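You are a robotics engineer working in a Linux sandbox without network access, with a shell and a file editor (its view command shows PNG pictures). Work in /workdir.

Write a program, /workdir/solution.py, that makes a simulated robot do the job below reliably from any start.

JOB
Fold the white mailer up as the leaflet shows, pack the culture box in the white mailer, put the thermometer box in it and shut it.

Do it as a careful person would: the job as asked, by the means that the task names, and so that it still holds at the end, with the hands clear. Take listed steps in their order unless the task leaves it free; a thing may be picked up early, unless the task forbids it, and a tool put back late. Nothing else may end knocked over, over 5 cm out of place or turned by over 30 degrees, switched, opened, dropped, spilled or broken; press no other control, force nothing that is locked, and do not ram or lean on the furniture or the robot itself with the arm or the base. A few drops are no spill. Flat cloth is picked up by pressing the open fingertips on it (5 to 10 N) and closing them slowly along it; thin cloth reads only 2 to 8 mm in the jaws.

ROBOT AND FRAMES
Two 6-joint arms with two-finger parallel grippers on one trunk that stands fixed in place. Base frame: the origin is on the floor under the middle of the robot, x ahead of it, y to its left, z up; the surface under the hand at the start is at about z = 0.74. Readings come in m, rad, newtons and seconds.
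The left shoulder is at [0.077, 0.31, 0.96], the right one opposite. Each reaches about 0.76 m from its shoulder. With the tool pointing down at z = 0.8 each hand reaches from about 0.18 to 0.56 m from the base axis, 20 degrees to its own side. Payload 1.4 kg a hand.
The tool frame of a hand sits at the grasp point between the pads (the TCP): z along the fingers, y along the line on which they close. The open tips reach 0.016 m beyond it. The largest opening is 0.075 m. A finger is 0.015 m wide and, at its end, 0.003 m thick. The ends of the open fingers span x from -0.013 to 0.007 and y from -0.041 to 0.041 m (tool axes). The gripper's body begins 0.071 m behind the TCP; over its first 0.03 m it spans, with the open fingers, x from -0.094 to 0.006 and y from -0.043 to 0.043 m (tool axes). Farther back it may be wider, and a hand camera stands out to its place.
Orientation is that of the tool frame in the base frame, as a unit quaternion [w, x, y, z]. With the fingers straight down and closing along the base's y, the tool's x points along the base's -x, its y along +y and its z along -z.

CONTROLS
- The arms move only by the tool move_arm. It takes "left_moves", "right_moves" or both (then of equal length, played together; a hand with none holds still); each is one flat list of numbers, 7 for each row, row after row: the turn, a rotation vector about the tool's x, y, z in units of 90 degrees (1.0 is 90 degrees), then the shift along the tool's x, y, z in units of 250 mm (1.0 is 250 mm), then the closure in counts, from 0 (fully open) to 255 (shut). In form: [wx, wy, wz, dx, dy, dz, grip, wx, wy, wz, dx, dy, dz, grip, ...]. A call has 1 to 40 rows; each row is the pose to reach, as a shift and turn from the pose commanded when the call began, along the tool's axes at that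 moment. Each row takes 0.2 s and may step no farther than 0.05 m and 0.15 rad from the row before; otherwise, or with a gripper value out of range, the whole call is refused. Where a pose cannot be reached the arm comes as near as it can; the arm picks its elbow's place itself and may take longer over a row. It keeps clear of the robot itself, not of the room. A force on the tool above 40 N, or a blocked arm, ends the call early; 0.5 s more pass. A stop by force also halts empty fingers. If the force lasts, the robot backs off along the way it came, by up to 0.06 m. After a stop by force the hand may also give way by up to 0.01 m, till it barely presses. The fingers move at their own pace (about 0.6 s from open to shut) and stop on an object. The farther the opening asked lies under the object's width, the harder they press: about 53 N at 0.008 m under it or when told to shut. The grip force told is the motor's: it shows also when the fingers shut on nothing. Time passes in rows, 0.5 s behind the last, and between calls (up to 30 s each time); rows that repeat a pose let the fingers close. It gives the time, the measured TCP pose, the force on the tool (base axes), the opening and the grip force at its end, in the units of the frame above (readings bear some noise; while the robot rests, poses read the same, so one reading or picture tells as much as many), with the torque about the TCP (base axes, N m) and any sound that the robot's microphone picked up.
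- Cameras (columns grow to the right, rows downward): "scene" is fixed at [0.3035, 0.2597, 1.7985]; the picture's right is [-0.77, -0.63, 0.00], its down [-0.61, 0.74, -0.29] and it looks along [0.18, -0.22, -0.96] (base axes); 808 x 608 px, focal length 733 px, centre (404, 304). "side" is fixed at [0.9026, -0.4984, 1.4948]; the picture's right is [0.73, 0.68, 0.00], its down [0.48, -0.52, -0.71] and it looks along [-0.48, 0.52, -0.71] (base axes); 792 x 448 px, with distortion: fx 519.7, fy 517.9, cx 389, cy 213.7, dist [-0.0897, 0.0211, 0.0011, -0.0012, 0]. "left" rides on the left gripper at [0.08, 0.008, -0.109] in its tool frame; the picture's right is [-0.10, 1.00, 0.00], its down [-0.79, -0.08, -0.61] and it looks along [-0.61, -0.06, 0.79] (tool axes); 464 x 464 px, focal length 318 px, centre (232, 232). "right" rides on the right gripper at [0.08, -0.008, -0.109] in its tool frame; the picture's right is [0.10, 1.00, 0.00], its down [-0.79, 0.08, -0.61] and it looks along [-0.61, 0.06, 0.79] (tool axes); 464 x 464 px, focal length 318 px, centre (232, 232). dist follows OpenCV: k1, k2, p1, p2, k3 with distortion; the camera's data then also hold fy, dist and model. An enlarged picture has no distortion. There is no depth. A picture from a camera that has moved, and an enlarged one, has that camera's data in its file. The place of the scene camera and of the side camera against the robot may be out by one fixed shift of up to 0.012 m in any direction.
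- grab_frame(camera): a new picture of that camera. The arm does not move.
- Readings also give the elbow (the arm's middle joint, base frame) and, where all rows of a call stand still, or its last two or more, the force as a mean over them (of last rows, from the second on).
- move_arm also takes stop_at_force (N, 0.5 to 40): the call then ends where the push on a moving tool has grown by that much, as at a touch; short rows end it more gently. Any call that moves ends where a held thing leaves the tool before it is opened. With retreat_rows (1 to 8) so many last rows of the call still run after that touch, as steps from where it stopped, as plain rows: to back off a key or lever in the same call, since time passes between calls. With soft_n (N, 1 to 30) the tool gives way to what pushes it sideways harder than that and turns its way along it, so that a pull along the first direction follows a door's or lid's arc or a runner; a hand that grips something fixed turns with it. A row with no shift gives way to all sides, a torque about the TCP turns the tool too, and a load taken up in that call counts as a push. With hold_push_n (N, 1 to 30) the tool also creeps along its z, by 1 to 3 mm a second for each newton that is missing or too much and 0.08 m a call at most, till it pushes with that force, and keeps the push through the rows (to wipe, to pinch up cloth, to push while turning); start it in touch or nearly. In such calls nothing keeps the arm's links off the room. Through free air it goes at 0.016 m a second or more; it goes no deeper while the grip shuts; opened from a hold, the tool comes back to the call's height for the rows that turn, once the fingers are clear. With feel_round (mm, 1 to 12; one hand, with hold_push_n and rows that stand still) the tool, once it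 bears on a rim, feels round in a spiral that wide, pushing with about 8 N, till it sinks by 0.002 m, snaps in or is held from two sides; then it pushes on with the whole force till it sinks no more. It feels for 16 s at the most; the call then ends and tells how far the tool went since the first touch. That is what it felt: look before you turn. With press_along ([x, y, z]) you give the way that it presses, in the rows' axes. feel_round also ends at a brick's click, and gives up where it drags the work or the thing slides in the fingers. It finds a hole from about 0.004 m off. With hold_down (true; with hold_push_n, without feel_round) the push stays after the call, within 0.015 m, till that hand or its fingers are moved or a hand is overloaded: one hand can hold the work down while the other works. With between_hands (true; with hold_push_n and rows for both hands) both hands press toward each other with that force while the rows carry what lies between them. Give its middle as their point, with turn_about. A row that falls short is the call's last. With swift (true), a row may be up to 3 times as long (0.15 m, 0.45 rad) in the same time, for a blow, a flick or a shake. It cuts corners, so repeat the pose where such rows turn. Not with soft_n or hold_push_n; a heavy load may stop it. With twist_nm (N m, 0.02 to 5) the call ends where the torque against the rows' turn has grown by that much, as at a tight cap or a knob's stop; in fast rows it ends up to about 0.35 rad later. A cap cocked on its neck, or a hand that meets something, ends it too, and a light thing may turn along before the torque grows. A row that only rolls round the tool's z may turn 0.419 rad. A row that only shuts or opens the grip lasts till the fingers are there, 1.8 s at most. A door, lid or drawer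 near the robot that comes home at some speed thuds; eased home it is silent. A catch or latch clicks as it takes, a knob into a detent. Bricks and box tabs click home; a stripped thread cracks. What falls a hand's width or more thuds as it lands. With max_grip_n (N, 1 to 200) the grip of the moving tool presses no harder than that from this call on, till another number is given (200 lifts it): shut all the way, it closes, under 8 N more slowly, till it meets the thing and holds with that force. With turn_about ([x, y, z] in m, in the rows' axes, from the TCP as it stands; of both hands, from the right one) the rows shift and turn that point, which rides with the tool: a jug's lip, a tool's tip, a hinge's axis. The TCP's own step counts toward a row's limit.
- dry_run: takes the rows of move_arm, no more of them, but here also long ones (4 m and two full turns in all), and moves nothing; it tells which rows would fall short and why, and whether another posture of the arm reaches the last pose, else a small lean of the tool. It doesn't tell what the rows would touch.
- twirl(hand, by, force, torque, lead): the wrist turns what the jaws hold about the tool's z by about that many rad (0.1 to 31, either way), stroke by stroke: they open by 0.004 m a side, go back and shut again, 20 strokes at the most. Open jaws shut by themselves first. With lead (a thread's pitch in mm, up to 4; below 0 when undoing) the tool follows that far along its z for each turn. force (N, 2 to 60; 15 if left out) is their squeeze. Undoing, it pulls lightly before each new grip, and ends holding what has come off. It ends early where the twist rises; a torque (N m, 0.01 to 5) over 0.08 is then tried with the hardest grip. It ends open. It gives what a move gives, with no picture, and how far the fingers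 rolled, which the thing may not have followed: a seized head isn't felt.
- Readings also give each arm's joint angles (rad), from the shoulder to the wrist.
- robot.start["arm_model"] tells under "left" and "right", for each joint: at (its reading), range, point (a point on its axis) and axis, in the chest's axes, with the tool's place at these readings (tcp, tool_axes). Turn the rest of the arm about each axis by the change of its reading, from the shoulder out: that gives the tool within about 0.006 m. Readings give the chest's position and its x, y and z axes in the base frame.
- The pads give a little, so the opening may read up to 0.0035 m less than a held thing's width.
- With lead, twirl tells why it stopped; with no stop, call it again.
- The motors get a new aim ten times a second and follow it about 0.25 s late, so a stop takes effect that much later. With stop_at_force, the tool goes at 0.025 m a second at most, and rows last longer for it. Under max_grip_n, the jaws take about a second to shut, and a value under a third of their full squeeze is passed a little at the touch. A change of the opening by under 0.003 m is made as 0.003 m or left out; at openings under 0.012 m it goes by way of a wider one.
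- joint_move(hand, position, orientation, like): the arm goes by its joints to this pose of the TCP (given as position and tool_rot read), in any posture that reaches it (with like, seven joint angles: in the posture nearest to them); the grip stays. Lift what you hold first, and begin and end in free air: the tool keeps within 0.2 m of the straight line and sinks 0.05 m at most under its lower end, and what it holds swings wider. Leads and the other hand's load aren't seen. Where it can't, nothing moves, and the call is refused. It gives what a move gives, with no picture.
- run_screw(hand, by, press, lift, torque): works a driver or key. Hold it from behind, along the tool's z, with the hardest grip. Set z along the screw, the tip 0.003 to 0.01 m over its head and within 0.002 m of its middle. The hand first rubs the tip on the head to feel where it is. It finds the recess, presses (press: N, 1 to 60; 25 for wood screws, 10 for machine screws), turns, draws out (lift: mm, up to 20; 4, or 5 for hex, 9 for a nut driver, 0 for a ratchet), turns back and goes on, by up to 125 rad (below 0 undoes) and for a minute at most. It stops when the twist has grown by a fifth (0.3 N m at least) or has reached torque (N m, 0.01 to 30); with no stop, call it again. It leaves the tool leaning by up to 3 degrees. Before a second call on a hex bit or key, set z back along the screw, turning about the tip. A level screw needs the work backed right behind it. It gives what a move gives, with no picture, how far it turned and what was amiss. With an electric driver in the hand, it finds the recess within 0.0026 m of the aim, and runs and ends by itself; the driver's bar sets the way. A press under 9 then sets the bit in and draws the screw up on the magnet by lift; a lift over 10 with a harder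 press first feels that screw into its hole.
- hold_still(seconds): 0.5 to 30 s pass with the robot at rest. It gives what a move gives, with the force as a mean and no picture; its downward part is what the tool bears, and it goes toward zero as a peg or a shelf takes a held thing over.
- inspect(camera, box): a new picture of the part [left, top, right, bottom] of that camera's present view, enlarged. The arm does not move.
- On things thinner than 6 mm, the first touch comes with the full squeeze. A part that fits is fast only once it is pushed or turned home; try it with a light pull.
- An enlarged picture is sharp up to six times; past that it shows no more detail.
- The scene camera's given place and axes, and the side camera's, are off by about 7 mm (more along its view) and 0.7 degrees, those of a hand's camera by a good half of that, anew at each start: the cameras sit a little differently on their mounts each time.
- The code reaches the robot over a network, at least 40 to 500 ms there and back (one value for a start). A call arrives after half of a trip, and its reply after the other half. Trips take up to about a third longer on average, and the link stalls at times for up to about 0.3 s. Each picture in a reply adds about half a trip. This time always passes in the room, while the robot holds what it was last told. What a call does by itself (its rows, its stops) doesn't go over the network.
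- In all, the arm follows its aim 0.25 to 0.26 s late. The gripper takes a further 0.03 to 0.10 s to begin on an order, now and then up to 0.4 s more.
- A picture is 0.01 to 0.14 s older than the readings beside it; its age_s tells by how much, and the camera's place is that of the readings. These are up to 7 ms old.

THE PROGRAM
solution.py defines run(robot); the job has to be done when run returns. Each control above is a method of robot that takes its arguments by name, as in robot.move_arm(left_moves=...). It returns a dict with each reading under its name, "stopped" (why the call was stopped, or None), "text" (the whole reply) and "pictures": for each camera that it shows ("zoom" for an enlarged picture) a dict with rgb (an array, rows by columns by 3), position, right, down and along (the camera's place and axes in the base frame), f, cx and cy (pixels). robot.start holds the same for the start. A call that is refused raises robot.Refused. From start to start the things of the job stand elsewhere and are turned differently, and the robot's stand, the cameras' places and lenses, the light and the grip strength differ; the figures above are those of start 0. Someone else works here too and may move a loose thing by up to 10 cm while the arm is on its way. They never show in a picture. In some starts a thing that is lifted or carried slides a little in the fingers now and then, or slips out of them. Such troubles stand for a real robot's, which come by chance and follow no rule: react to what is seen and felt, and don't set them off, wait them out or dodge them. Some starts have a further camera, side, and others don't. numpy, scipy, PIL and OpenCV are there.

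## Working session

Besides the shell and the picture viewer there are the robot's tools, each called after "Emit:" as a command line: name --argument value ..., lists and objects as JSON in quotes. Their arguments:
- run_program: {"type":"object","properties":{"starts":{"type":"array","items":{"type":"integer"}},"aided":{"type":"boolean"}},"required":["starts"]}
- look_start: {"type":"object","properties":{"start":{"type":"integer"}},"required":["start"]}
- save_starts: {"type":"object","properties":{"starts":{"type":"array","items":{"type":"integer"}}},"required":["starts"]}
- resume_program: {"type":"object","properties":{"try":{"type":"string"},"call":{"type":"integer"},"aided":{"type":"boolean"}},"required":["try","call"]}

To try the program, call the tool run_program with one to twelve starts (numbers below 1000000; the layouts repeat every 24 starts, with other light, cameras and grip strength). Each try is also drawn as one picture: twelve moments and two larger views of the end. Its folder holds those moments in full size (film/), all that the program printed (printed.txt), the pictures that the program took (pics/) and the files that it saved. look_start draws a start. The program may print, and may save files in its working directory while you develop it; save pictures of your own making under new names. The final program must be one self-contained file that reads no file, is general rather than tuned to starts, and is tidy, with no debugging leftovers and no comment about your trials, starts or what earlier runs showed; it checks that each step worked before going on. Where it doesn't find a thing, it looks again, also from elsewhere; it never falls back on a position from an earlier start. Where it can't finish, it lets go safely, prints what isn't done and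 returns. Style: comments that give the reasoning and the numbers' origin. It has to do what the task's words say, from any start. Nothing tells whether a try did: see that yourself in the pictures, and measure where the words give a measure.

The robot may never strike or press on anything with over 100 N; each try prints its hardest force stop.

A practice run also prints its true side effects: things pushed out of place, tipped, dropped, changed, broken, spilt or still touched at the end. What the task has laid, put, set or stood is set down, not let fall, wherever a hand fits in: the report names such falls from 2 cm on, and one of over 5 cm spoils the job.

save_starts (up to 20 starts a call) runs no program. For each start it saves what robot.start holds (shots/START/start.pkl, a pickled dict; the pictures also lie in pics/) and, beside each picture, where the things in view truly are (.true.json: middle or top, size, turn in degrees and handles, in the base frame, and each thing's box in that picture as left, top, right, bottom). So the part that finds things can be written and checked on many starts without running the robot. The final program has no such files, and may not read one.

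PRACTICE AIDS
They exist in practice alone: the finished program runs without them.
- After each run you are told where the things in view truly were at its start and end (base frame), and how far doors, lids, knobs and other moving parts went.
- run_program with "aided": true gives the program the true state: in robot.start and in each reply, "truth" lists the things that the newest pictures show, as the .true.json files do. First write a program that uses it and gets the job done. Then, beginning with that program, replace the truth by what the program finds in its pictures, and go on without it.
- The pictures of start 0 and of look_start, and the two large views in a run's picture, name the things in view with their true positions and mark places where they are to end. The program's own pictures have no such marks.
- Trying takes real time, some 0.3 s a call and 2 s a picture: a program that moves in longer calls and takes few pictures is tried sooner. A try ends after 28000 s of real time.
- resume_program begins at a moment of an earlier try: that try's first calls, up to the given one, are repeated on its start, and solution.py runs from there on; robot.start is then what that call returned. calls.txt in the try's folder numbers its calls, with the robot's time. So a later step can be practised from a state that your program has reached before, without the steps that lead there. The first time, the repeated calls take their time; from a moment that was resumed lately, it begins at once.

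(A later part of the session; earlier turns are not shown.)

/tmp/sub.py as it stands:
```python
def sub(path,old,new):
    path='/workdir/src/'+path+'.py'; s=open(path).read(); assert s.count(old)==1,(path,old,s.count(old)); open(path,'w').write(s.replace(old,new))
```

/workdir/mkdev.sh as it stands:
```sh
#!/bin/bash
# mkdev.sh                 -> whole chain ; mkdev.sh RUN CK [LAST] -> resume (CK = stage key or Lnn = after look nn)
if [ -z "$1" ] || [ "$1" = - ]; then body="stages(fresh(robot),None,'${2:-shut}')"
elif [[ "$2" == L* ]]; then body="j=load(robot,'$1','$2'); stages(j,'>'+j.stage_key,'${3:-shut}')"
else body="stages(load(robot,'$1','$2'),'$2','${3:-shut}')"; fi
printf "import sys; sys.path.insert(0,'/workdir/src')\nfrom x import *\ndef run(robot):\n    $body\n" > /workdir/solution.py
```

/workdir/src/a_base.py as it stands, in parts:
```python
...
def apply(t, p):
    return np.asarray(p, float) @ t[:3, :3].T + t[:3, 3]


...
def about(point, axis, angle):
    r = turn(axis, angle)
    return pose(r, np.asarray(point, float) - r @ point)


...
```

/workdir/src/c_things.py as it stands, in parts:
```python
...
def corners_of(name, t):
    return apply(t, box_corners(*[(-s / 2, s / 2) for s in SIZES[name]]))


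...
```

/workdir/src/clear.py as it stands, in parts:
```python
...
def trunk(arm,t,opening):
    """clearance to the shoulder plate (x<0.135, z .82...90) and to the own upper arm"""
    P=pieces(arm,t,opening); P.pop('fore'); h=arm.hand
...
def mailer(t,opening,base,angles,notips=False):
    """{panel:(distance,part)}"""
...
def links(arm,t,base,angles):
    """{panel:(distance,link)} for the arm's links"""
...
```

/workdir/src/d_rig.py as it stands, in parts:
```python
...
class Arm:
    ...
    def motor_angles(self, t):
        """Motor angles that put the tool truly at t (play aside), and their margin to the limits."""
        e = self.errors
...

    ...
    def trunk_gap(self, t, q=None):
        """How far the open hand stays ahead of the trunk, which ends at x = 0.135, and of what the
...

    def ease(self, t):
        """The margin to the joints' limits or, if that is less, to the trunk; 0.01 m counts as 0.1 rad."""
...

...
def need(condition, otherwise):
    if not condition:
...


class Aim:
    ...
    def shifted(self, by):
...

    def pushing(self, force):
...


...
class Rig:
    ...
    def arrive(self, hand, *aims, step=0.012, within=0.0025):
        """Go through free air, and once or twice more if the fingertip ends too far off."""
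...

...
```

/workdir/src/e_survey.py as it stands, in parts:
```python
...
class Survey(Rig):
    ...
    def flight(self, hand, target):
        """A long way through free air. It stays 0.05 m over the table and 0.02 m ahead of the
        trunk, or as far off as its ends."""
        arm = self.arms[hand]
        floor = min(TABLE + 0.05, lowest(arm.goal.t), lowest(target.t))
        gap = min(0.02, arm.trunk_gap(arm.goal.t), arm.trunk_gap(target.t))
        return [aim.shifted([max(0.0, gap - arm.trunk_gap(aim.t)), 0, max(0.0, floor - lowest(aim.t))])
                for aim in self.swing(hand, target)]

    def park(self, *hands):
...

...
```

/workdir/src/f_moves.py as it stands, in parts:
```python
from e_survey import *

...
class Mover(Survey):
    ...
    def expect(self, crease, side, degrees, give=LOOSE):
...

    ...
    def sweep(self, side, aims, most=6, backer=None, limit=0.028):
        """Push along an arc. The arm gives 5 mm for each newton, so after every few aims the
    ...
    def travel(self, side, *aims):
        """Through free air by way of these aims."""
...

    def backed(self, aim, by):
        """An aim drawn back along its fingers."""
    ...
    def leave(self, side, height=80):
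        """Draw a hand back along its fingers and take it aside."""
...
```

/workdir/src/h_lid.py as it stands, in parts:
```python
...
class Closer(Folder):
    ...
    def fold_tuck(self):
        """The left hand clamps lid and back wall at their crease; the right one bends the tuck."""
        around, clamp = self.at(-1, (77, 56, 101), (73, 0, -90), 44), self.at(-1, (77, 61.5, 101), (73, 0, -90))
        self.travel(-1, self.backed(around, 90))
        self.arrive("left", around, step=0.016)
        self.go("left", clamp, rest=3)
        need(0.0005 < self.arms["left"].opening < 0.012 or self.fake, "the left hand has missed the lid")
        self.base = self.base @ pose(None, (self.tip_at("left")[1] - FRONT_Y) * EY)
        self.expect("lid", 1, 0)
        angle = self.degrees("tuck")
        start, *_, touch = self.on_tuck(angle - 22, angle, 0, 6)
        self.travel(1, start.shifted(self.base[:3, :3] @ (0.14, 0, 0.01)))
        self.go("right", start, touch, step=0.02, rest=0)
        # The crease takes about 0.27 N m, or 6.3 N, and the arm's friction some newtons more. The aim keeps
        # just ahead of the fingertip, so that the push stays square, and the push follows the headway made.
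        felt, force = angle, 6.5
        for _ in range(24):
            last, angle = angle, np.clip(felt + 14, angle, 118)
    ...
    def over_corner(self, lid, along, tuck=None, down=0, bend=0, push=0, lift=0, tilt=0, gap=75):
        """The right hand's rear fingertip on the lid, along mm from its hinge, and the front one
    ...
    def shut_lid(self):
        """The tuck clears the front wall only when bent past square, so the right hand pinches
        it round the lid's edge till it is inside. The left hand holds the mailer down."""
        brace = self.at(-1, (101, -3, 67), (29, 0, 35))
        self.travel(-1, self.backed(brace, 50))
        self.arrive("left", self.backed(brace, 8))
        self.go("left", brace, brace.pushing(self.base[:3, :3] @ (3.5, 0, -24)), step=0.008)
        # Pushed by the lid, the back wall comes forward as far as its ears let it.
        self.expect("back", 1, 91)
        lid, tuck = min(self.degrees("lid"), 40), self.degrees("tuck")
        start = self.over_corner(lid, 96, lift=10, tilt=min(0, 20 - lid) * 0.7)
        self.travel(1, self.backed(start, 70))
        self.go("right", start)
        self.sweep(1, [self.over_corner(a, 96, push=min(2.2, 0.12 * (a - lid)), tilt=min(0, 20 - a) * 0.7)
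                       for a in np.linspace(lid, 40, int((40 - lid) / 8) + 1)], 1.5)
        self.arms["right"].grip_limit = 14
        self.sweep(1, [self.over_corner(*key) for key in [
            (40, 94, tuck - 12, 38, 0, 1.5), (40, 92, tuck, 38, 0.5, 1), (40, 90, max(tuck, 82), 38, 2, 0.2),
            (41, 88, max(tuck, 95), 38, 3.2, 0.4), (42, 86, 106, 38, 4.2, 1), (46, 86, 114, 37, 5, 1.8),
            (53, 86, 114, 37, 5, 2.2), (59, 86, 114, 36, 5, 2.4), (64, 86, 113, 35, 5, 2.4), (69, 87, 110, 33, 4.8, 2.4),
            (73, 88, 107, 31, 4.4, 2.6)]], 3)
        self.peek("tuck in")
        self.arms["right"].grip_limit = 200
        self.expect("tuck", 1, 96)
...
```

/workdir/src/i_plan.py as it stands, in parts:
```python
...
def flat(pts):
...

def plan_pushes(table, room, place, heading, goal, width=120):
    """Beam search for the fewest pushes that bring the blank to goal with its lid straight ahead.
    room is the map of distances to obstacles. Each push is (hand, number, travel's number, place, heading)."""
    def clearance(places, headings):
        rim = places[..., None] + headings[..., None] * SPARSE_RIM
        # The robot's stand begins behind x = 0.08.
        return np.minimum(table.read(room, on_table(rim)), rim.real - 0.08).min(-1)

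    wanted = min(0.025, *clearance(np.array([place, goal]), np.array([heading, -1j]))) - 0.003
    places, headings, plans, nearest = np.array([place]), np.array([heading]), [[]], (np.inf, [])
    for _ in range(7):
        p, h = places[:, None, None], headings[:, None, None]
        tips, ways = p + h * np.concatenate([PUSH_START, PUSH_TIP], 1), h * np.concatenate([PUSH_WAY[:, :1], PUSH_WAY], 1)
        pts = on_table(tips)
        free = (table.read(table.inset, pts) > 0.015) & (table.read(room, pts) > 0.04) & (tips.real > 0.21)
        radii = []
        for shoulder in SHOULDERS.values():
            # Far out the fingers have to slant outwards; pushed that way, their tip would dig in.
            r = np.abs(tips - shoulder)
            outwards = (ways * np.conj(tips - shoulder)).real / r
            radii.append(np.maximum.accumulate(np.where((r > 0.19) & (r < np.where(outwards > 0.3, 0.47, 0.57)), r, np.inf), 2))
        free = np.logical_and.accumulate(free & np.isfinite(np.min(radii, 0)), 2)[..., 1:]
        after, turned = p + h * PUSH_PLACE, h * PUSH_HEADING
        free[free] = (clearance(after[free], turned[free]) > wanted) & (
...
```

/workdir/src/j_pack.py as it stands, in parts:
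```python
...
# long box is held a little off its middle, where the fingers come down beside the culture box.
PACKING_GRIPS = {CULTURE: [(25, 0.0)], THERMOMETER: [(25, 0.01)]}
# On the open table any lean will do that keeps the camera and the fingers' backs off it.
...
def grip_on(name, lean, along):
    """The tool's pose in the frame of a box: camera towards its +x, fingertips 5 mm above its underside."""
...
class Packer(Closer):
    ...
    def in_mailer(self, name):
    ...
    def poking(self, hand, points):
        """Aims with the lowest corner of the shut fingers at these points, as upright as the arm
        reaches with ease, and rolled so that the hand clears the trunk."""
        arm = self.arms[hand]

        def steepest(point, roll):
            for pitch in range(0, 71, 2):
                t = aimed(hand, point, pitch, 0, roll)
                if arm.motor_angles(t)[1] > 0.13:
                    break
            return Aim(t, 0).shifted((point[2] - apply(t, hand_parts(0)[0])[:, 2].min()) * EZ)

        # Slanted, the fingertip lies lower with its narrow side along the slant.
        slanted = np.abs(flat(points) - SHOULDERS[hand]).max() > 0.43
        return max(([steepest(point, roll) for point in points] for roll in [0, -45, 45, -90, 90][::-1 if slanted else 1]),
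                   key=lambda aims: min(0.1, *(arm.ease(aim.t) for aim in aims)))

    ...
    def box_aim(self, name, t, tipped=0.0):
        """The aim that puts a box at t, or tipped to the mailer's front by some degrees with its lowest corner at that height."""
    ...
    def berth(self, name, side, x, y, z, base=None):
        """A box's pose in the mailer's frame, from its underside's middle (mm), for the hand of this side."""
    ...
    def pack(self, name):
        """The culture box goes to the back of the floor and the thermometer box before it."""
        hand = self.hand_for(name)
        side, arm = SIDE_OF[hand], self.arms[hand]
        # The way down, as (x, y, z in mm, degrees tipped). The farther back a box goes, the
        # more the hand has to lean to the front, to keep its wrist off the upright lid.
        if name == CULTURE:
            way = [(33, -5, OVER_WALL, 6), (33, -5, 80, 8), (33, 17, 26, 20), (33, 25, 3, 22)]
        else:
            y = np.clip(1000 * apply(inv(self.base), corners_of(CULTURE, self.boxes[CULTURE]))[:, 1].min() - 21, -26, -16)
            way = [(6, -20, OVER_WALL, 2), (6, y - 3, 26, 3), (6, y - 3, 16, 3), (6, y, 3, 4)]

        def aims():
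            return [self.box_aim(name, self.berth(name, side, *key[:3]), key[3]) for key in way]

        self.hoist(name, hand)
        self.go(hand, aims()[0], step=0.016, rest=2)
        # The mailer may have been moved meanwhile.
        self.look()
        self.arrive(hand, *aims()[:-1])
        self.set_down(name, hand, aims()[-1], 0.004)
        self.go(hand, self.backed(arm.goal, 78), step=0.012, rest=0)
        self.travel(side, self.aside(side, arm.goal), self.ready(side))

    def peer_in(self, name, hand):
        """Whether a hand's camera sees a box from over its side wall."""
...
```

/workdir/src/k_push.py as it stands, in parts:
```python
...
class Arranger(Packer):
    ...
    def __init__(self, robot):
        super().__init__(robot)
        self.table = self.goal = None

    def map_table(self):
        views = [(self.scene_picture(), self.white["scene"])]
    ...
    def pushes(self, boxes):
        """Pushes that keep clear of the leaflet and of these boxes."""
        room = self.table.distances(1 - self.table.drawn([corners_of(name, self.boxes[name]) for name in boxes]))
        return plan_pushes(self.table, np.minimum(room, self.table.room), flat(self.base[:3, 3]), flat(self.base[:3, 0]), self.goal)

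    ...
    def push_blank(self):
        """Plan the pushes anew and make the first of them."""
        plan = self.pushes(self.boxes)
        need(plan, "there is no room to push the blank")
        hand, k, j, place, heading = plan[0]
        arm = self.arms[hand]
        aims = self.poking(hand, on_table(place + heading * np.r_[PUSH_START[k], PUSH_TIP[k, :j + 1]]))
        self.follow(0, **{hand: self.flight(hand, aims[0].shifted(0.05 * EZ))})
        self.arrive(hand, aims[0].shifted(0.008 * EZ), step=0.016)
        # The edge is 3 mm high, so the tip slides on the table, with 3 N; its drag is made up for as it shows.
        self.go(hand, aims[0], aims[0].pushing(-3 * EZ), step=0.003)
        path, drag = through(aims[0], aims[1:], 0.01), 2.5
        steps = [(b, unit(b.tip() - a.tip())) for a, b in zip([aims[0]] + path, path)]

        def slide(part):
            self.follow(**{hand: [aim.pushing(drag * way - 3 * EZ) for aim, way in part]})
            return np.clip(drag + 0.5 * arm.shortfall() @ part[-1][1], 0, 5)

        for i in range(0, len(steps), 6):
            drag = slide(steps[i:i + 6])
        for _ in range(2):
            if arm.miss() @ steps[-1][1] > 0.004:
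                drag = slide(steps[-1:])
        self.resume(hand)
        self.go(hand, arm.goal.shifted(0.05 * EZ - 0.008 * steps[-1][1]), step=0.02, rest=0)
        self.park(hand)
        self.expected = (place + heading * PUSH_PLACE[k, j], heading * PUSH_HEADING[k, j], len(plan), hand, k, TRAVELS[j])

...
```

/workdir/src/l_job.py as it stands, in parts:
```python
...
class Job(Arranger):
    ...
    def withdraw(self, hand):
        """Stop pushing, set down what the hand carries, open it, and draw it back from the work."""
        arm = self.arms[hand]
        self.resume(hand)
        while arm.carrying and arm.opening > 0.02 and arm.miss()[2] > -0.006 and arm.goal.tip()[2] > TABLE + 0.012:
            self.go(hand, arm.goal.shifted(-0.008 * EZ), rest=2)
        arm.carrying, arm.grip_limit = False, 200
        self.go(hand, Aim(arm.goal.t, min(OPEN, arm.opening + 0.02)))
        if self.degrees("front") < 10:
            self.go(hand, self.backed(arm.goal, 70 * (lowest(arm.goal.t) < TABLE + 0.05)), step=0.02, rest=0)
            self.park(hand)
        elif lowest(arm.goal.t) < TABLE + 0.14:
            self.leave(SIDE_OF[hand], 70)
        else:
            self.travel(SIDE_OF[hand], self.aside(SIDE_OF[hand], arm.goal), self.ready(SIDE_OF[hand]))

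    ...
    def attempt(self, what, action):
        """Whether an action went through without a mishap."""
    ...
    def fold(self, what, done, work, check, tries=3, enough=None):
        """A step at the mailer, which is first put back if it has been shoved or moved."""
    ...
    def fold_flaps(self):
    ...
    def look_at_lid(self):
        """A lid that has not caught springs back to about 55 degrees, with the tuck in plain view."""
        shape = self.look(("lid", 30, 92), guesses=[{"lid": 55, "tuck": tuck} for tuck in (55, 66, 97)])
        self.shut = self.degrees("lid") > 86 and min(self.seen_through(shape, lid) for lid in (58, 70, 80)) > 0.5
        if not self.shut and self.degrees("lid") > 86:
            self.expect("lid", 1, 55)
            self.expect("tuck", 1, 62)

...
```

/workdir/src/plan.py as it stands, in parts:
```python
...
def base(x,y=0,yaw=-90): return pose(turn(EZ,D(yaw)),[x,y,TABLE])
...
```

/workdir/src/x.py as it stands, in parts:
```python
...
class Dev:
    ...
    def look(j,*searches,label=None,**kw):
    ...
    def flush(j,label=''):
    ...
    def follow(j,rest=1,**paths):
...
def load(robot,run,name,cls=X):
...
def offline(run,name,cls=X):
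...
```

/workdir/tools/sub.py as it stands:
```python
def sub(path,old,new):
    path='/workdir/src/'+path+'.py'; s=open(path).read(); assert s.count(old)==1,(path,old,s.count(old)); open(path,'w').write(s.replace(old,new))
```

```bash
cd /workdir && cat > /tmp/ed.py <<'EOF'
import sys; sys.path.insert(0,'/tmp')
from sub import sub
# pushes near the trunk
sub('j_pack','''                if arm.motor_angles(t)[1] > 0.13:
                    break
''','''                if arm.motor_angles(t)[1] > 0.13:
                    break
            for _ in range(7):
                if arm.trunk_gap(t) < 0.03:
                    t = about(point, EY, 0.05) @ t
''')
sub('j_pack','reaches with ease, and rolled so that the hand clears the trunk.','reaches with ease, and rolled or leant so that the hand clears the trunk.')
sub('e_survey','''and 0.02 m ahead of the''','''and 0.03 m ahead of the''')
sub('e_survey','gap = min(0.02, arm','gap = min(0.03, arm')
sub('i_plan','def plan_pushes(table, room, place, heading, goal, width=120):','def plan_pushes(table, room, barred, place, heading, goal, width=120):')
sub('i_plan','''room is the map of distances to obstacles. Each push''','''room is the map of distances to obstacles, and barred are places where a push has gone wrong.
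    Each push''')
sub('i_plan','''(tips.real > 0.21)
''','''(tips.real > 0.225)
        for spot in barred:
            free &= np.abs(tips - spot) > 0.02
''')
sub('k_push','''        self.table = self.goal = None
''','''        self.table = self.goal = None
        self.barred = []
''')
sub('k_push','''np.minimum(room, self.table.room), flat(self.base[:3, 3]), flat(self.base[:3, 0]), self.goal)''','''np.minimum(room, self.table.room), self.barred,
                           flat(self.base[:3, 3]), flat(self.base[:3, 0]), self.goal)''')
sub('k_push','''        self.follow(0, **{hand: self.flight(hand, aims[0].shifted(0.05 * EZ))})
''','''        self.barred.append(flat(aims[0].tip()))
        self.follow(0, **{hand: self.flight(hand, aims[0].shifted(0.05 * EZ))})
''')
sub('k_push','''        self.park(hand)
        self.expected''','''        self.barred.pop()
        self.park(hand)
        self.expected''')
# lid
sub('h_lid','''        self.expect("lid", 1, 0)
        angle''','''        self.expect("back", 1, 90, FIRM)
        self.expect("lid", 1, 0)
        angle''')
sub('h_lid','''        self.expect("back", 1, 91)
''','''        self.expect("back", 1, 91, FIRM)
''')
sub('h_lid','''        start = self.over_corner(lid, 96, lift=10, tilt=min(0, 20 - lid) * 0.7)
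''','''        tilt = min(0, 20 - lid) * 0.7
        start = self.over_corner(lid, 96, lift=10 - max(lid, 0) / 10, tilt=tilt)
''')
sub('h_lid','''        self.sweep(1, [self.over_corner(a, 96, push=min(2.2, 0.12 * (a - lid)), tilt=min(0, 20 - a) * 0.7)
                       for a in np.linspace(lid, 40, int((40 - lid) / 8) + 1)], 1.5)
''','''        if lid < 24:
            # A fresh crease takes about 3 N; once it is broken, the lid follows the pinch with ease.
            self.sweep(1, [self.over_corner(a, 96, push=np.interp(a, (lid, lid + 18, 47), (0, 3.5, 2.5)), tilt=tilt)
                           for a in np.linspace(lid, 47, int((47 - lid) / 7) + 1)], 3)
        self.sweep(1, [self.over_corner(40, 96, push=1.2, tilt=-14)], 1.5)
''')
sub('l_job','''("lid", 30, 92), guesses=[{"lid": 55, "tuck": tuck} for tuck in (55, 66, 97)])''','''("lid", -5, 92), guesses=[{"lid": lid, "tuck": tuck} for lid, tuck in ((55, 55), (55, 66), (55, 97), (25, 66), (10, 66))])''')
# packing
sub('j_pack','THERMOMETER: [(25, 0.01)]','THERMOMETER: [(25, 0.013)]')
sub('j_pack','[(33, -5, OVER_WALL, 6), (33, -5, 80, 8), (33, 17, 26, 20), (33, 25, 3, 22)]','[(29, -5, OVER_WALL, 6), (29, -5, 80, 8), (29, 17, 26, 20), (29, 25, 3, 22)]')
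EOF
python /tmp/ed.py; cat > solution.py <<'EOF'
import sys; sys.path.insert(0,'/workdir/src')
from x import *
def run(robot):
    j=load(robot,'096','L28'); name=THERMOMETER; hand='right'; y=-20
    way = [(6, -20, OVER_WALL, 2), (6, y - 3, 26, 3), (6, y - 3, 16, 3), (6, y, 3, 4)]
    aims=[j.box_aim(name, j.berth(name, 1, *key[:3]), key[3]) for key in way]
    j.arrive(hand,*aims[:-1]); j.go(hand,aims[-2],rest=8)
    for y in (-25,-27,-29,-31): j.go(hand,j.box_aim(name, j.berth(name, 1, 6,y,16), 3),rest=5)
EOF
```

```text
(no output)
```

Emit:
resume_program --try "096_start252" --call 479 --aided true

```text
start 252: the program ran to its end; ended at 958 s after 7 calls; force stops 0; side effects: kit thermometer is still touched; kit box front is still touched; picture: runs/097_start252/film.png
truly, at the start (base frame, m): white mailer middle [0.395, 0.006, 0.741], turned -90.0 degrees; culture box middle [0.415, 0.314, 0.749], turned 2.0 degrees; white mailer inside top [0.399, 0.006, 0.743], turned -90.0 degrees; thermometer box middle [0.505, -0.293, 0.749], turned -89.0 degrees; white mailer right front ear middle [0.304, -0.122, 0.741], turned to -0.0 degrees (shut 90.0, open 0.0); white mailer right outer wall middle [0.396, -0.129, 0.741], turned to 0.0 degrees (shut 90.0, open 0.0); white mailer right wall top middle [0.396, -0.164, 0.741], turned to 0.0 degrees (shut 90.0, open 0.0); white mailer right inner wall middle [0.396, -0.198, 0.741], turned to 0.0 degrees (shut 90.0, open 0.0); white mailer front wall middle [0.303, 0.005, 0.741], turned to 0.0 degrees (shut 90.0, open 0.0); white mailer left front ear middle [0.303, 0.133, 0.741], turned to -0.0 degrees (shut 90.0, open 0.0); white mailer right back ear middle [0.487, -0.121,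 0.741], turned to 0.0 degrees (shut 90.0, open 0.0); white mailer back wall middle [0.488, 0.006, 0.741], turned to -0.0 degrees (shut 90.0, open 0.0); white mailer left outer wall middle [0.395, 0.141, 0.741], turned to 0.0 degrees (shut 90.0, open 0.0); white mailer left wall top middle [0.395, 0.176, 0.741], turned to 0.0 degrees (shut 90.0, open 0.0); white mailer left inner wall middle [0.394, 0.21, 0.741], turned to 0.0 degrees (shut 90.0, open 0.0); white mailer right lid wing middle [0.581, -0.109, 0.741], turned to 0.0 degrees (shut 90.0, open 0.0)
truly, at the end (base frame, m): white mailer middle [0.385, 0.01, 0.741], turned -96.0 degrees; culture box middle [0.411, 0.043, 0.752], turned -96.0 degrees; white mailer inside top [0.389, 0.01, 0.743], turned -96.0 degrees; thermometer box middle [0.358, 0.005, 0.766], turned -95.0 degrees; white mailer front wall middle [0.323, 0.016, 0.773], turned to 89.7 degrees (shut 90.0, open 0.0); white mailer right front ear middle [0.341, -0.086, 0.772], turned to 89.6 degrees (shut 90.0, open 0.0); white mailer right inner wall middle [0.375, -0.086, 0.775], turned to 98.9 degrees (shut 90.0, open 0.0); white mailer right outer wall middle [0.375, -0.093, 0.773], turned to 89.6 degrees (shut 90.0, open 0.0); white mailer right wall top middle [0.375, -0.09, 0.805], turned to 80.3 degrees (shut 90.0, open 0.0); white mailer back wall middle [0.446, 0.004, 0.773], turned to 90.1 degrees (shut 90.0, open 0.0); white mailer right back ear middle [0.409, -0.093, 0.772], turned to 89.6 degrees (shut 90.0, open 0.0); white mailer left inner wall middle [0.394, 0.106, 0.775], turned to 98.8 degrees (shut 90.0, open 0.0); white mailer left front ear middle [0.361, 0.113, 0.772], turned to 89.6 degrees (shut 90.0, open 0.0);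 white mailer lid middle [0.446, 0.004, 0.864], turned to -0.6 degrees (shut 90.0, open 0.0); white mailer left wall top middle [0.395, 0.11, 0.805], turned to 80.4 degrees (shut 90.0, open 0.0); white mailer left outer wall middle [0.395, 0.113, 0.773], turned to 89.6 degrees (shut 90.0, open 0.0)
truly, parts that move: white mailer right front ear turns from 90 (shut) to 0 (open) degrees: -0 at the start, -78.6 to 167.3 on the way, 89.6 at the end; white mailer right outer wall turns from 90 (shut) to 0 (open) degrees: 0 at the start, -0.1 to 90.4 on the way, 89.6 at the end; white mailer right wall top turns from 90 (shut) to 0 (open) degrees: 0 at the start, -0.1 to 98.7 on the way, 80.3 at the end; white mailer right inner wall turns from 90 (shut) to 0 (open) degrees: 0 at the start, 0 to 110.7 on the way, 98.9 at the end; white mailer front wall turns from 90 (shut) to 0 (open) degrees: 0 at the start, 0 to 161.3 on the way, 89.7 at the end; white mailer left front ear turns from 90 (shut) to 0 (open) degrees: -0 at the start, -78.6 to 165.3 on the way, 89.6 at the end; white mailer right back ear turns from 90 (shut) to 0 (open) degrees: 0 at the start, -40.7 to 161.7 on the way, 89.6 at the end; white mailer back wall turns from 90 (shut) to 0 (open) degrees: -0 at the start, -0.1 to 152.3 on the way, 90.1 at the end
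```

```bash
cd /workdir; cut -c1-190 runs/097_start252/trace.txt
```

```text
480 run7 r[19,-23,21] m[2,0,-1] p[0,0,0] F[0,-0,1] w31/13 | 
481 run7 r[18,-22,21] m[2,0,-1] p[0,0,0] F[2,-1,0] w31/12 | 
482 run7 r[19,-23,21] m[2,-0,-1] p[0,0,0] F[3,-1,-1] w31/12 | 
483 run8 r[18,-24,21] m[2,1,-1] p[0,0,0] F[-1,3,-1] w31/12 | 
484 run8 r[17,-25,21] m[1,2,-0] p[0,0,0] F[-1,2,-1] w31/13 | 
485 run8 r[16,-27,22] m[-0,2,0] p[0,0,0] F[-1,2,-1] w31/13 | X=386
486 run8 r[16,-29,23] m[0,2,1] p[0,0,0] F[-1,3,-2] w31/13 | yaw=-96
```

```bash
cd /workdir && cat > /tmp/m2.py <<'EOF'
import sys; sys.path.insert(0,'/workdir/src')
from x import *
for run in ('096_start252','096_start249'):
  j=offline(run,'cult'); 
  for name,side,keys in ((THERMOMETER,1,[(y,z,tp,g) for y,z,tp,g in ((-20,92,2,32),(-20,60,2,32),(-22,26,2,32),(-22,16,1,32),(-20,3,4,32),(-20,3,2,32),(-20,3,0,32),(-18,3,0,38),(-18,3,2,38))]),(CULTURE,-1,[(17,26,20,52),(25,3,22,52),(28,3,22,52),(28,3,22,58),(28,3,24,58)])):
    j.grip=grip_on(name,*PACKING_GRIPS[name][0]); h=HAND_AT[side]
    for y,z,tp,g in keys:
        a=j.box_aim(name,j.berth(name,side,6 if side>0 else 29,y,z),tp); m=clear.mailer(a.t,g/1044,j.base,j.angles,True); l=clear.links(j.arms[h],a.t,j.base,j.angles)
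        print(name[:4],y,z,tp,g,' '.join(f'{clear.nm(n)}:{d*1000:.0f}({p})' for n,(d,p) in [*m.items(),*l.items()] if d<.012))
EOF
python /tmp/m2.py; grep -h "cultu right" runs/09*/printed.txt | grep -v " 0\.[0-9]*,-"; grep -h "set_down.* l\[" runs/09*/trace.txt runs/089*/trace.txt | grep -v "l\[-[0-9][0-9][0-9]" | cut -c1-130
```

```text
ther -20 92 2 32 
ther -20 60 2 32 tuck:4(j5)
ther -22 26 2 32 front:7(f+1) tuck:2(j5)
ther -22 16 1 32 front:5(f+1) tuck:-0(j5)
ther -20 3 4 32 front:1(f+2) lid:9(j5) tuck:5(j5)
ther -20 3 2 32 front:2(f+2) lid:3(j5) tuck:1(j5)
ther -20 3 0 32 front:4(f+2) lid:-1(j5) tuck:-5(j5)
ther -18 3 0 38 front:4(f+2) lid:-2(j5) tuck:-6(j5)
ther -18 3 2 38 front:2(f+2) lid:3(j5) tuck:-1(j5)
cult 17 26 20 52 tuck:9(j5)
cult 25 3 22 52 back:5(f+tip) lid:10(f+1) tuck:7(j5)
cult 28 3 22 52 back:2(f+tip) lid:7(f+1) tuck:5(j5)
cult 28 3 22 58 back:-1(f+tip) lid:4(f+1) tuck:5(j5)
cult 28 3 24 58 front:9(f-2) back:-0(f+tip) lid:5(f+1) tuck:10(j5)
ther -20 92 2 32 
ther -20 60 2 32 tuck:2(j5)
ther -22 26 2 32 front:7(f+1) tuck:1(j5)
ther -22 16 1 32 front:5(f+1) lid:11(j5) tuck:-2(j5)
ther -20 3 4 32 front:1(f+2) lid:6(j5) tuck:4(j5)
ther -20 3 2 32 front:2(f+2) lid:1(j5) tuck:-1(j5)
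ther -20 3 0 32 front:4(f+2) lid:-3(j5) tuck:-5(j5)
ther -18 3 0 38 front:4(f+2) lid:-4(j5) tuck:-7(j5)
ther -18 3 2 38 front:2(f+2) lid:0(j5) tuck:-2(j5)
cult 17 26 20 52 
cult 25 3 22 52 back:6(f+tip) lid:11(f+1)
cult 28 3 22 52 back:3(f+tip) lid:8(f+1) tuck:11(j5)
cult 28 3 22 58 back:-0(f+tip) lid:5(f+1) tuck:11(j5)
cult 28 3 24 58 front:9(f-2) back:0(f+tip) lid:6(f+1)
  box 24 cultu right 296 1.00 at 0.420,0.033,92 M[-41.5  24.9]
  box 24 cultu right 296 1.00 at 0.412,0.038,93 M[-42.1  26.7]
  box 24 cultu right 304 1.00 at 0.404,0.043,90 M[-41.5  25.8]
  box 22 cultu right 296 1.00 at 0.419,0.031,90 M[-41.8  24.8]
  box 24 cultu right 296 1.00 at 0.415,0.053,86 M[-38.6  22.9]
66 set_down177 l[280,289,4] m[-3,2,-1] p[0,0,-2] F[-0,-0,7] w51/10 | 
67 set_down181 l[273,287,5] m[-11,0,0] p[0,0,0] F[-5,1,10] w70/0 | 
511 set_down177 l[-40,21,15] m[-4,-6,-2] p[0,0,-2] F[-1,-1,5] w51/12 | 
512 set_down181 l[-40,25,17] m[-4,-2,0] p[0,0,0] F[-1,-2,8] w59/0 | 
481 set_down177 l[-36,21,15] m[-3,-6,-3] p[0,0,-2] F[-1,-1,4] w51/12 | 
482 set_down181 l[-36,26,17] m[-3,-1,0] p[0,0,0] F[-0,-2,5] w59/0 | 
475 set_down177 l[-38,22,16] m[-3,-4,-1] p[0,0,-2] F[-1,-2,8] w51/13 | 
476 set_down181 l[-38,24,17] m[-3,-2,-0] p[0,0,0] F[-1,-2,3] w59/0 | 
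66 set_down174 l[-98,401,4] m[-2,-1,-1] p[0,0,-2] F[-0,-0,8] w51/14 | 
67 set_down178 l[-98,400,3] m[-3,-1,-2] p[0,0,0] F[0,-1,1] w71/0 | 
467 set_down174 l[-38,20,15] m[-4,-6,-2] p[0,0,-2] F[-0,-2,8] w51/12 | 
468 set_down178 l[-37,25,18] m[-3,-1,0] p[0,0,0] F[-2,-3,6] w59/0 | 
451 set_down174 l[-37,21,16] m[-3,-5,-2] p[0,0,-2] F[-1,-2,7] w51/12 | 
452 set_down178 l[-36,23,17] m[-2,-3,-0] p[0,0,0] F[-0,-2,3] w59/0 | 
65 set_down177 l[296,-274,4] m[4,4,-1] p[0,0,-2] F[0,1,4] w51/10 | 
66 set_down181 l[294,-272,4] m[2,5,-1] p[0,0,0] F[-0,4,9] w71/0 | 
563 set_down177 l[-37,23,18] m[-3,-3,1] p[0,0,-2] F[-1,-2,6] w51/13 | 
564 set_down181 l[-36,25,18] m[-1,-2,0] p[0,0,0] F[-1,-1,4] w59/0 | 
67 set_down177 l[429,-186,4] m[1,2,-1] p[0,0,-2] F[-1,-0,7] w51/13 | 
68 set_down181 l[429,-186,3] m[1,2,-2] p[0,0,0] F[1,-0,1] w71/0 | 
570 set_down177 l[-38,22,17] m[-4,-4,-1] p[0,0,-2] F[-1,-2,6] w51/11 | 
571 set_down181 l[-36,24,18] m[-2,-2,0] p[0,0,0] F[0,-1,5] w59/0 | 
446 set_down177 l[-36,23,17] m[-3,-4,-1] p[0,0,-2] F[-0,-2,7] w51/11 | X=403
447 set_down181 l[-34,26,18] m[-1,-1,1] p[0,0,0] F[-0,0,2] w59/0 | 
```

```bash
cd /workdir && cat > /tmp/ed.py <<'EOF'
import sys; sys.path.insert(0,'/tmp')
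from sub import sub
sub('j_pack','(29, 17, 26, 20), (29, 25, 3, 22)]','(29, 19, 26, 20), (29, 27, 3, 22)]')
sub('j_pack','.min() - 21, -26, -16)','.min() - 20, -23, -17)')
sub('j_pack','(6, y - 3, 16, 3), (6, y, 3, 4)]','(6, y - 2, 16, 3), (6, y + 1, 3, 3.5)]')
sub('j_pack','aims()[-1], 0.004)','aims()[-1], 0.003)')
sub('j_pack','''        if self.in_mailer(name):
            self.packed.append(name)
''','''        if self.in_mailer(name):
            self.packed.append(name)

    def look_inside(self):
        """Note the boxes that lie where a wing comes down, 89 mm from the middle, and on which side."""
        self.look()
        self.astray = []
        for name in SIZES:
            for _ in range(2):
                side = 1 if apply(inv(self.base), self.boxes[name][:3, 3])[0] > 0 else -1
                need(self.peer_in(name, HAND_AT[-side]) or self.peer_in(name, HAND_AT[side]), "the %s is not to be seen" % name)
                # Seen from the far side, a box's end reads about 3 mm too far out.
                if (side * apply(inv(self.base), corners_of(name, self.boxes[name]))[:, 0]).max() > 0.089:
                    self.astray.append((name, side))
                if side * apply(inv(self.base), self.boxes[name][:3, 3])[0] > -0.01:
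                    break

    def draw_in(self, name, side):
        """No finger fits between a box and the side wall, so one drags it by its top, while the other hand backs the mailer."""
        hand, along = HAND_AT[side], -side * self.base[:3, 0]
        stop = self.at(-side, (111, -10, 12), (35, 10, 0))
        self.travel(-side, self.backed(stop, 50))
        self.arrive(OTHER[hand], stop)
        y = 1000 * apply(inv(self.base), corners_of(name, self.boxes[name]))[:, 1].min() + 14
        start, end = (self.at(side, (x, y, 21), (29, 32 + y, -90)) for x in (45, 27))
        self.travel(side, self.backed(start, 80))
        self.arrive(hand, self.backed(start, 8))
        self.go(hand, start, start.pushing(-5 * EZ), step=0.006)
        self.go(hand, end.pushing(2.5 * along - 5 * EZ), step=0.004, rest=2)
        self.go(hand, end, step=0.006)
        self.leave(side, 80)
        self.leave(-side, 50)
''')
sub('j_pack','self.boxes, self.packed, self.grip = {}, [], None','self.boxes, self.packed, self.astray, self.grip = {}, [], [], None')
sub('l_job','''    def fold_flaps(self):
''','''    def fold_flaps(self):
        self.attempt("looking into the mailer", self.look_inside)
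        self.fold("making room for the wings", lambda: not self.astray, lambda: self.draw_in(*self.astray[0]),
                  self.look_inside, 4, lambda: True)
''')
sub('k_push','''        self.go(HAND_AT[side], *aims, step=0.008, rest=2)
''','''        self.boxes.update({name: self.base @ inv(start) @ self.boxes[name] for name in self.packed})
        self.go(HAND_AT[side], *aims, step=0.008, rest=2)
''')
sub('x',"table=None,grip=None)","table=None,grip=None,astray=[],barred=[])")
EOF
python /tmp/ed.py; cat > /tmp/m3.py <<'EOF'
import sys; sys.path.insert(0,'/workdir/src')
from x import *
j=offline('096_start249','therm'); j.fake=True; j.rows=0; j.reply={**{h+'_grip_force':0 for h in HANDS},**{h+'_force':[0,0,25] for h in HANDS}}
for name,side,x,y in ((CULTURE,-1,52,33),(CULTURE,-1,52,20),(THERMOMETER,1,24,-10),(THERMOMETER,1,24,-25),(THERMOMETER,-1,24,-20)):
    j.boxes[name]=j.berth(name,side,x,y,3); j.draw_in(name,side); j.flush(f'{name} {side} {y}')
for h in HANDS: j.peer_in(CULTURE,h); j.flush('peer')
EOF
python /tmp/m3.py; ./mkdev.sh 096 therm shut
```

```text
-- culture box -1 33 r:wing+=-11(rail draw_in279 )
-- culture box -1 20 r:wing+=-11(rail draw_in279 )
-- thermometer box 1 -10 l:wing-=-12(rail draw_in279 )
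-- thermometer box 1 -25 l:wing-=-12(rail draw_in279 ); r:tuck*=2(J5 draw_in283 )
-- thermometer box -1 -20 r:wing+=-11(rail draw_in279 ); l:tuck*=5(J5 draw_in285 )
-- peer 
-- peer 
```

```bash
cd /workdir && python - <<'EOF'
import sys; sys.path.insert(0,'/tmp')
from sub import sub
sub('j_pack','(111, -10, 12), (35, 10, 0)','(111, 0, 14), (50, 6, -90)')
sub('j_pack','(29, 32 + y, -90)','(29, 36 + 0.7 * y, -90)')
EOF
python /tmp/m3.py
```

```text
-- culture box -1 33 
-- culture box -1 20 
-- thermometer box 1 -10 
-- thermometer box 1 -25 
-- thermometer box -1 -20 
-- peer 
-- peer 
```

Emit:
resume_program --try "096_start252" --call 492 --aided true

```text
start 252: the program ran to its end; ended at 1426 s after 231 calls; force stops 0; side effects: none; picture: runs/098_start252/film.png
truly, at the start (base frame, m): white mailer middle [0.395, 0.006, 0.741], turned -90.0 degrees; culture box middle [0.415, 0.314, 0.749], turned 2.0 degrees; white mailer inside top [0.399, 0.006, 0.743], turned -90.0 degrees; thermometer box middle [0.505, -0.293, 0.749], turned -89.0 degrees; white mailer right front ear middle [0.304, -0.122, 0.741], turned to -0.0 degrees (shut 90.0, open 0.0); white mailer right outer wall middle [0.396, -0.129, 0.741], turned to 0.0 degrees (shut 90.0, open 0.0); white mailer right wall top middle [0.396, -0.164, 0.741], turned to 0.0 degrees (shut 90.0, open 0.0); white mailer right inner wall middle [0.396, -0.198, 0.741], turned to 0.0 degrees (shut 90.0, open 0.0); white mailer front wall middle [0.303, 0.005, 0.741], turned to 0.0 degrees (shut 90.0, open 0.0); white mailer left front ear middle [0.303, 0.133, 0.741], turned to -0.0 degrees (shut 90.0, open 0.0); white mailer right back ear middle [0.487, -0.121, 0.741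], turned to 0.0 degrees (shut 90.0, open 0.0); white mailer back wall middle [0.488, 0.006, 0.741], turned to -0.0 degrees (shut 90.0, open 0.0); white mailer left outer wall middle [0.395, 0.141, 0.741], turned to 0.0 degrees (shut 90.0, open 0.0); white mailer left wall top middle [0.395, 0.176, 0.741], turned to 0.0 degrees (shut 90.0, open 0.0); white mailer left inner wall middle [0.394, 0.21, 0.741], turned to 0.0 degrees (shut 90.0, open 0.0); white mailer right lid wing middle [0.581, -0.109, 0.741], turned to 0.0 degrees (shut 90.0, open 0.0)
truly, at the end (base frame, m): white mailer middle [0.388, -0.02, 0.741], turned -93.0 degrees; culture box middle [0.422, 0.015, 0.752], turned -91.0 degrees; white mailer inside top [0.392, -0.021, 0.743], turned -93.0 degrees; thermometer box middle [0.377, -0.014, 0.752], turned -90.0 degrees
truly, parts that move: white mailer right front ear turns from 90 (shut) to 0 (open) degrees: -0 at the start, -0 to 89.6 on the way, 89.5 at the end; white mailer right outer wall turns from 90 (shut) to 0 (open) degrees: 0 at the start, 0 to 89.7 on the way, 89.6 at the end; white mailer right wall top turns from 90 (shut) to 0 (open) degrees: 0 at the start, 0 to 80.4 on the way, 80.4 at the end; white mailer right inner wall turns from 90 (shut) to 0 (open) degrees: 0 at the start, 0 to 98.9 on the way, 98.8 at the end; white mailer front wall turns from 90 (shut) to 0 (open) degrees: 0 at the start, 0 to 91.2 on the way, 89.3 at the end; white mailer left front ear turns from 90 (shut) to 0 (open) degrees: -0 at the start, -0 to 89.6 on the way, 89.5 at the end; white mailer right back ear turns from 90 (shut) to 0 (open) degrees: 0 at the start, 0 to 89.6 on the way, 89.6 at the end; white mailer back wall turns from 90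 (shut) to 0 (open) degrees: -0 at the start, -0 to 91.2 on the way, 91.1 at the end
look 1 c495 | 0.84 moved -0,-0,-0.1 
  box 2 cultu right 224 1.00 at 0.415,0.050,87 M[-56.3  35.8]
  box 3 therm right 376 1.00 at 0.366,0.011,87 M[-11.4  -8.6]
look 4 c515 | 0.84 moved 0,-2,-0.9 
look 5 c531 | 0.84 moved 3,2,-0.5 
  box 6 cultu right 300 0.99 at 0.418,0.043,91 M[-47.2  32.3]
  box 7 therm right 368 1.00 at 0.375,0.009,92 M[-11.6 -10.7]
look 8 c557 | 0.84 moved 4,2,-0.3 
  box 9 cultu right 296 1.00 at 0.421,0.033,90 M[-41.3  33.1]
  box 10 therm right 368 1.00 at 0.377,0.003,91 M[-10.2  -9.8]
tuck 115 r [ -5.9  25.6 167.3] miss [ 2.1  2.7 -1.4] F [ 0.  -1.1  5.5] w 0.0 39.8
look 11 c591 | 0.84 moved 1,-0,-0.8 tuck=68(65!)
look 12 c623 | 0.82 moved -2,0,0.6 lid=-4 tuck=68(64!) wR=93
look 13 c656 | 0.82 moved 0,0,-0.2 tuck=68(64!) wL=92
checkpoint flaps call 656 t 1297.6
While shutting the lid: the right hand is held up
look 14 c687 | 0.79 moved 7,2,-0.4 lid=22
pressed r [  0.5 -35.9  63.8] miss [ 5.5  5.7 -0.4] F [ 1.6 -0.5 17. ] w 74.9 0.0
look 15 c722 | 0.87 moved 1,1,0.1 lid=90 tuck=90
checkpoint shut call 723 t 1426.3
```

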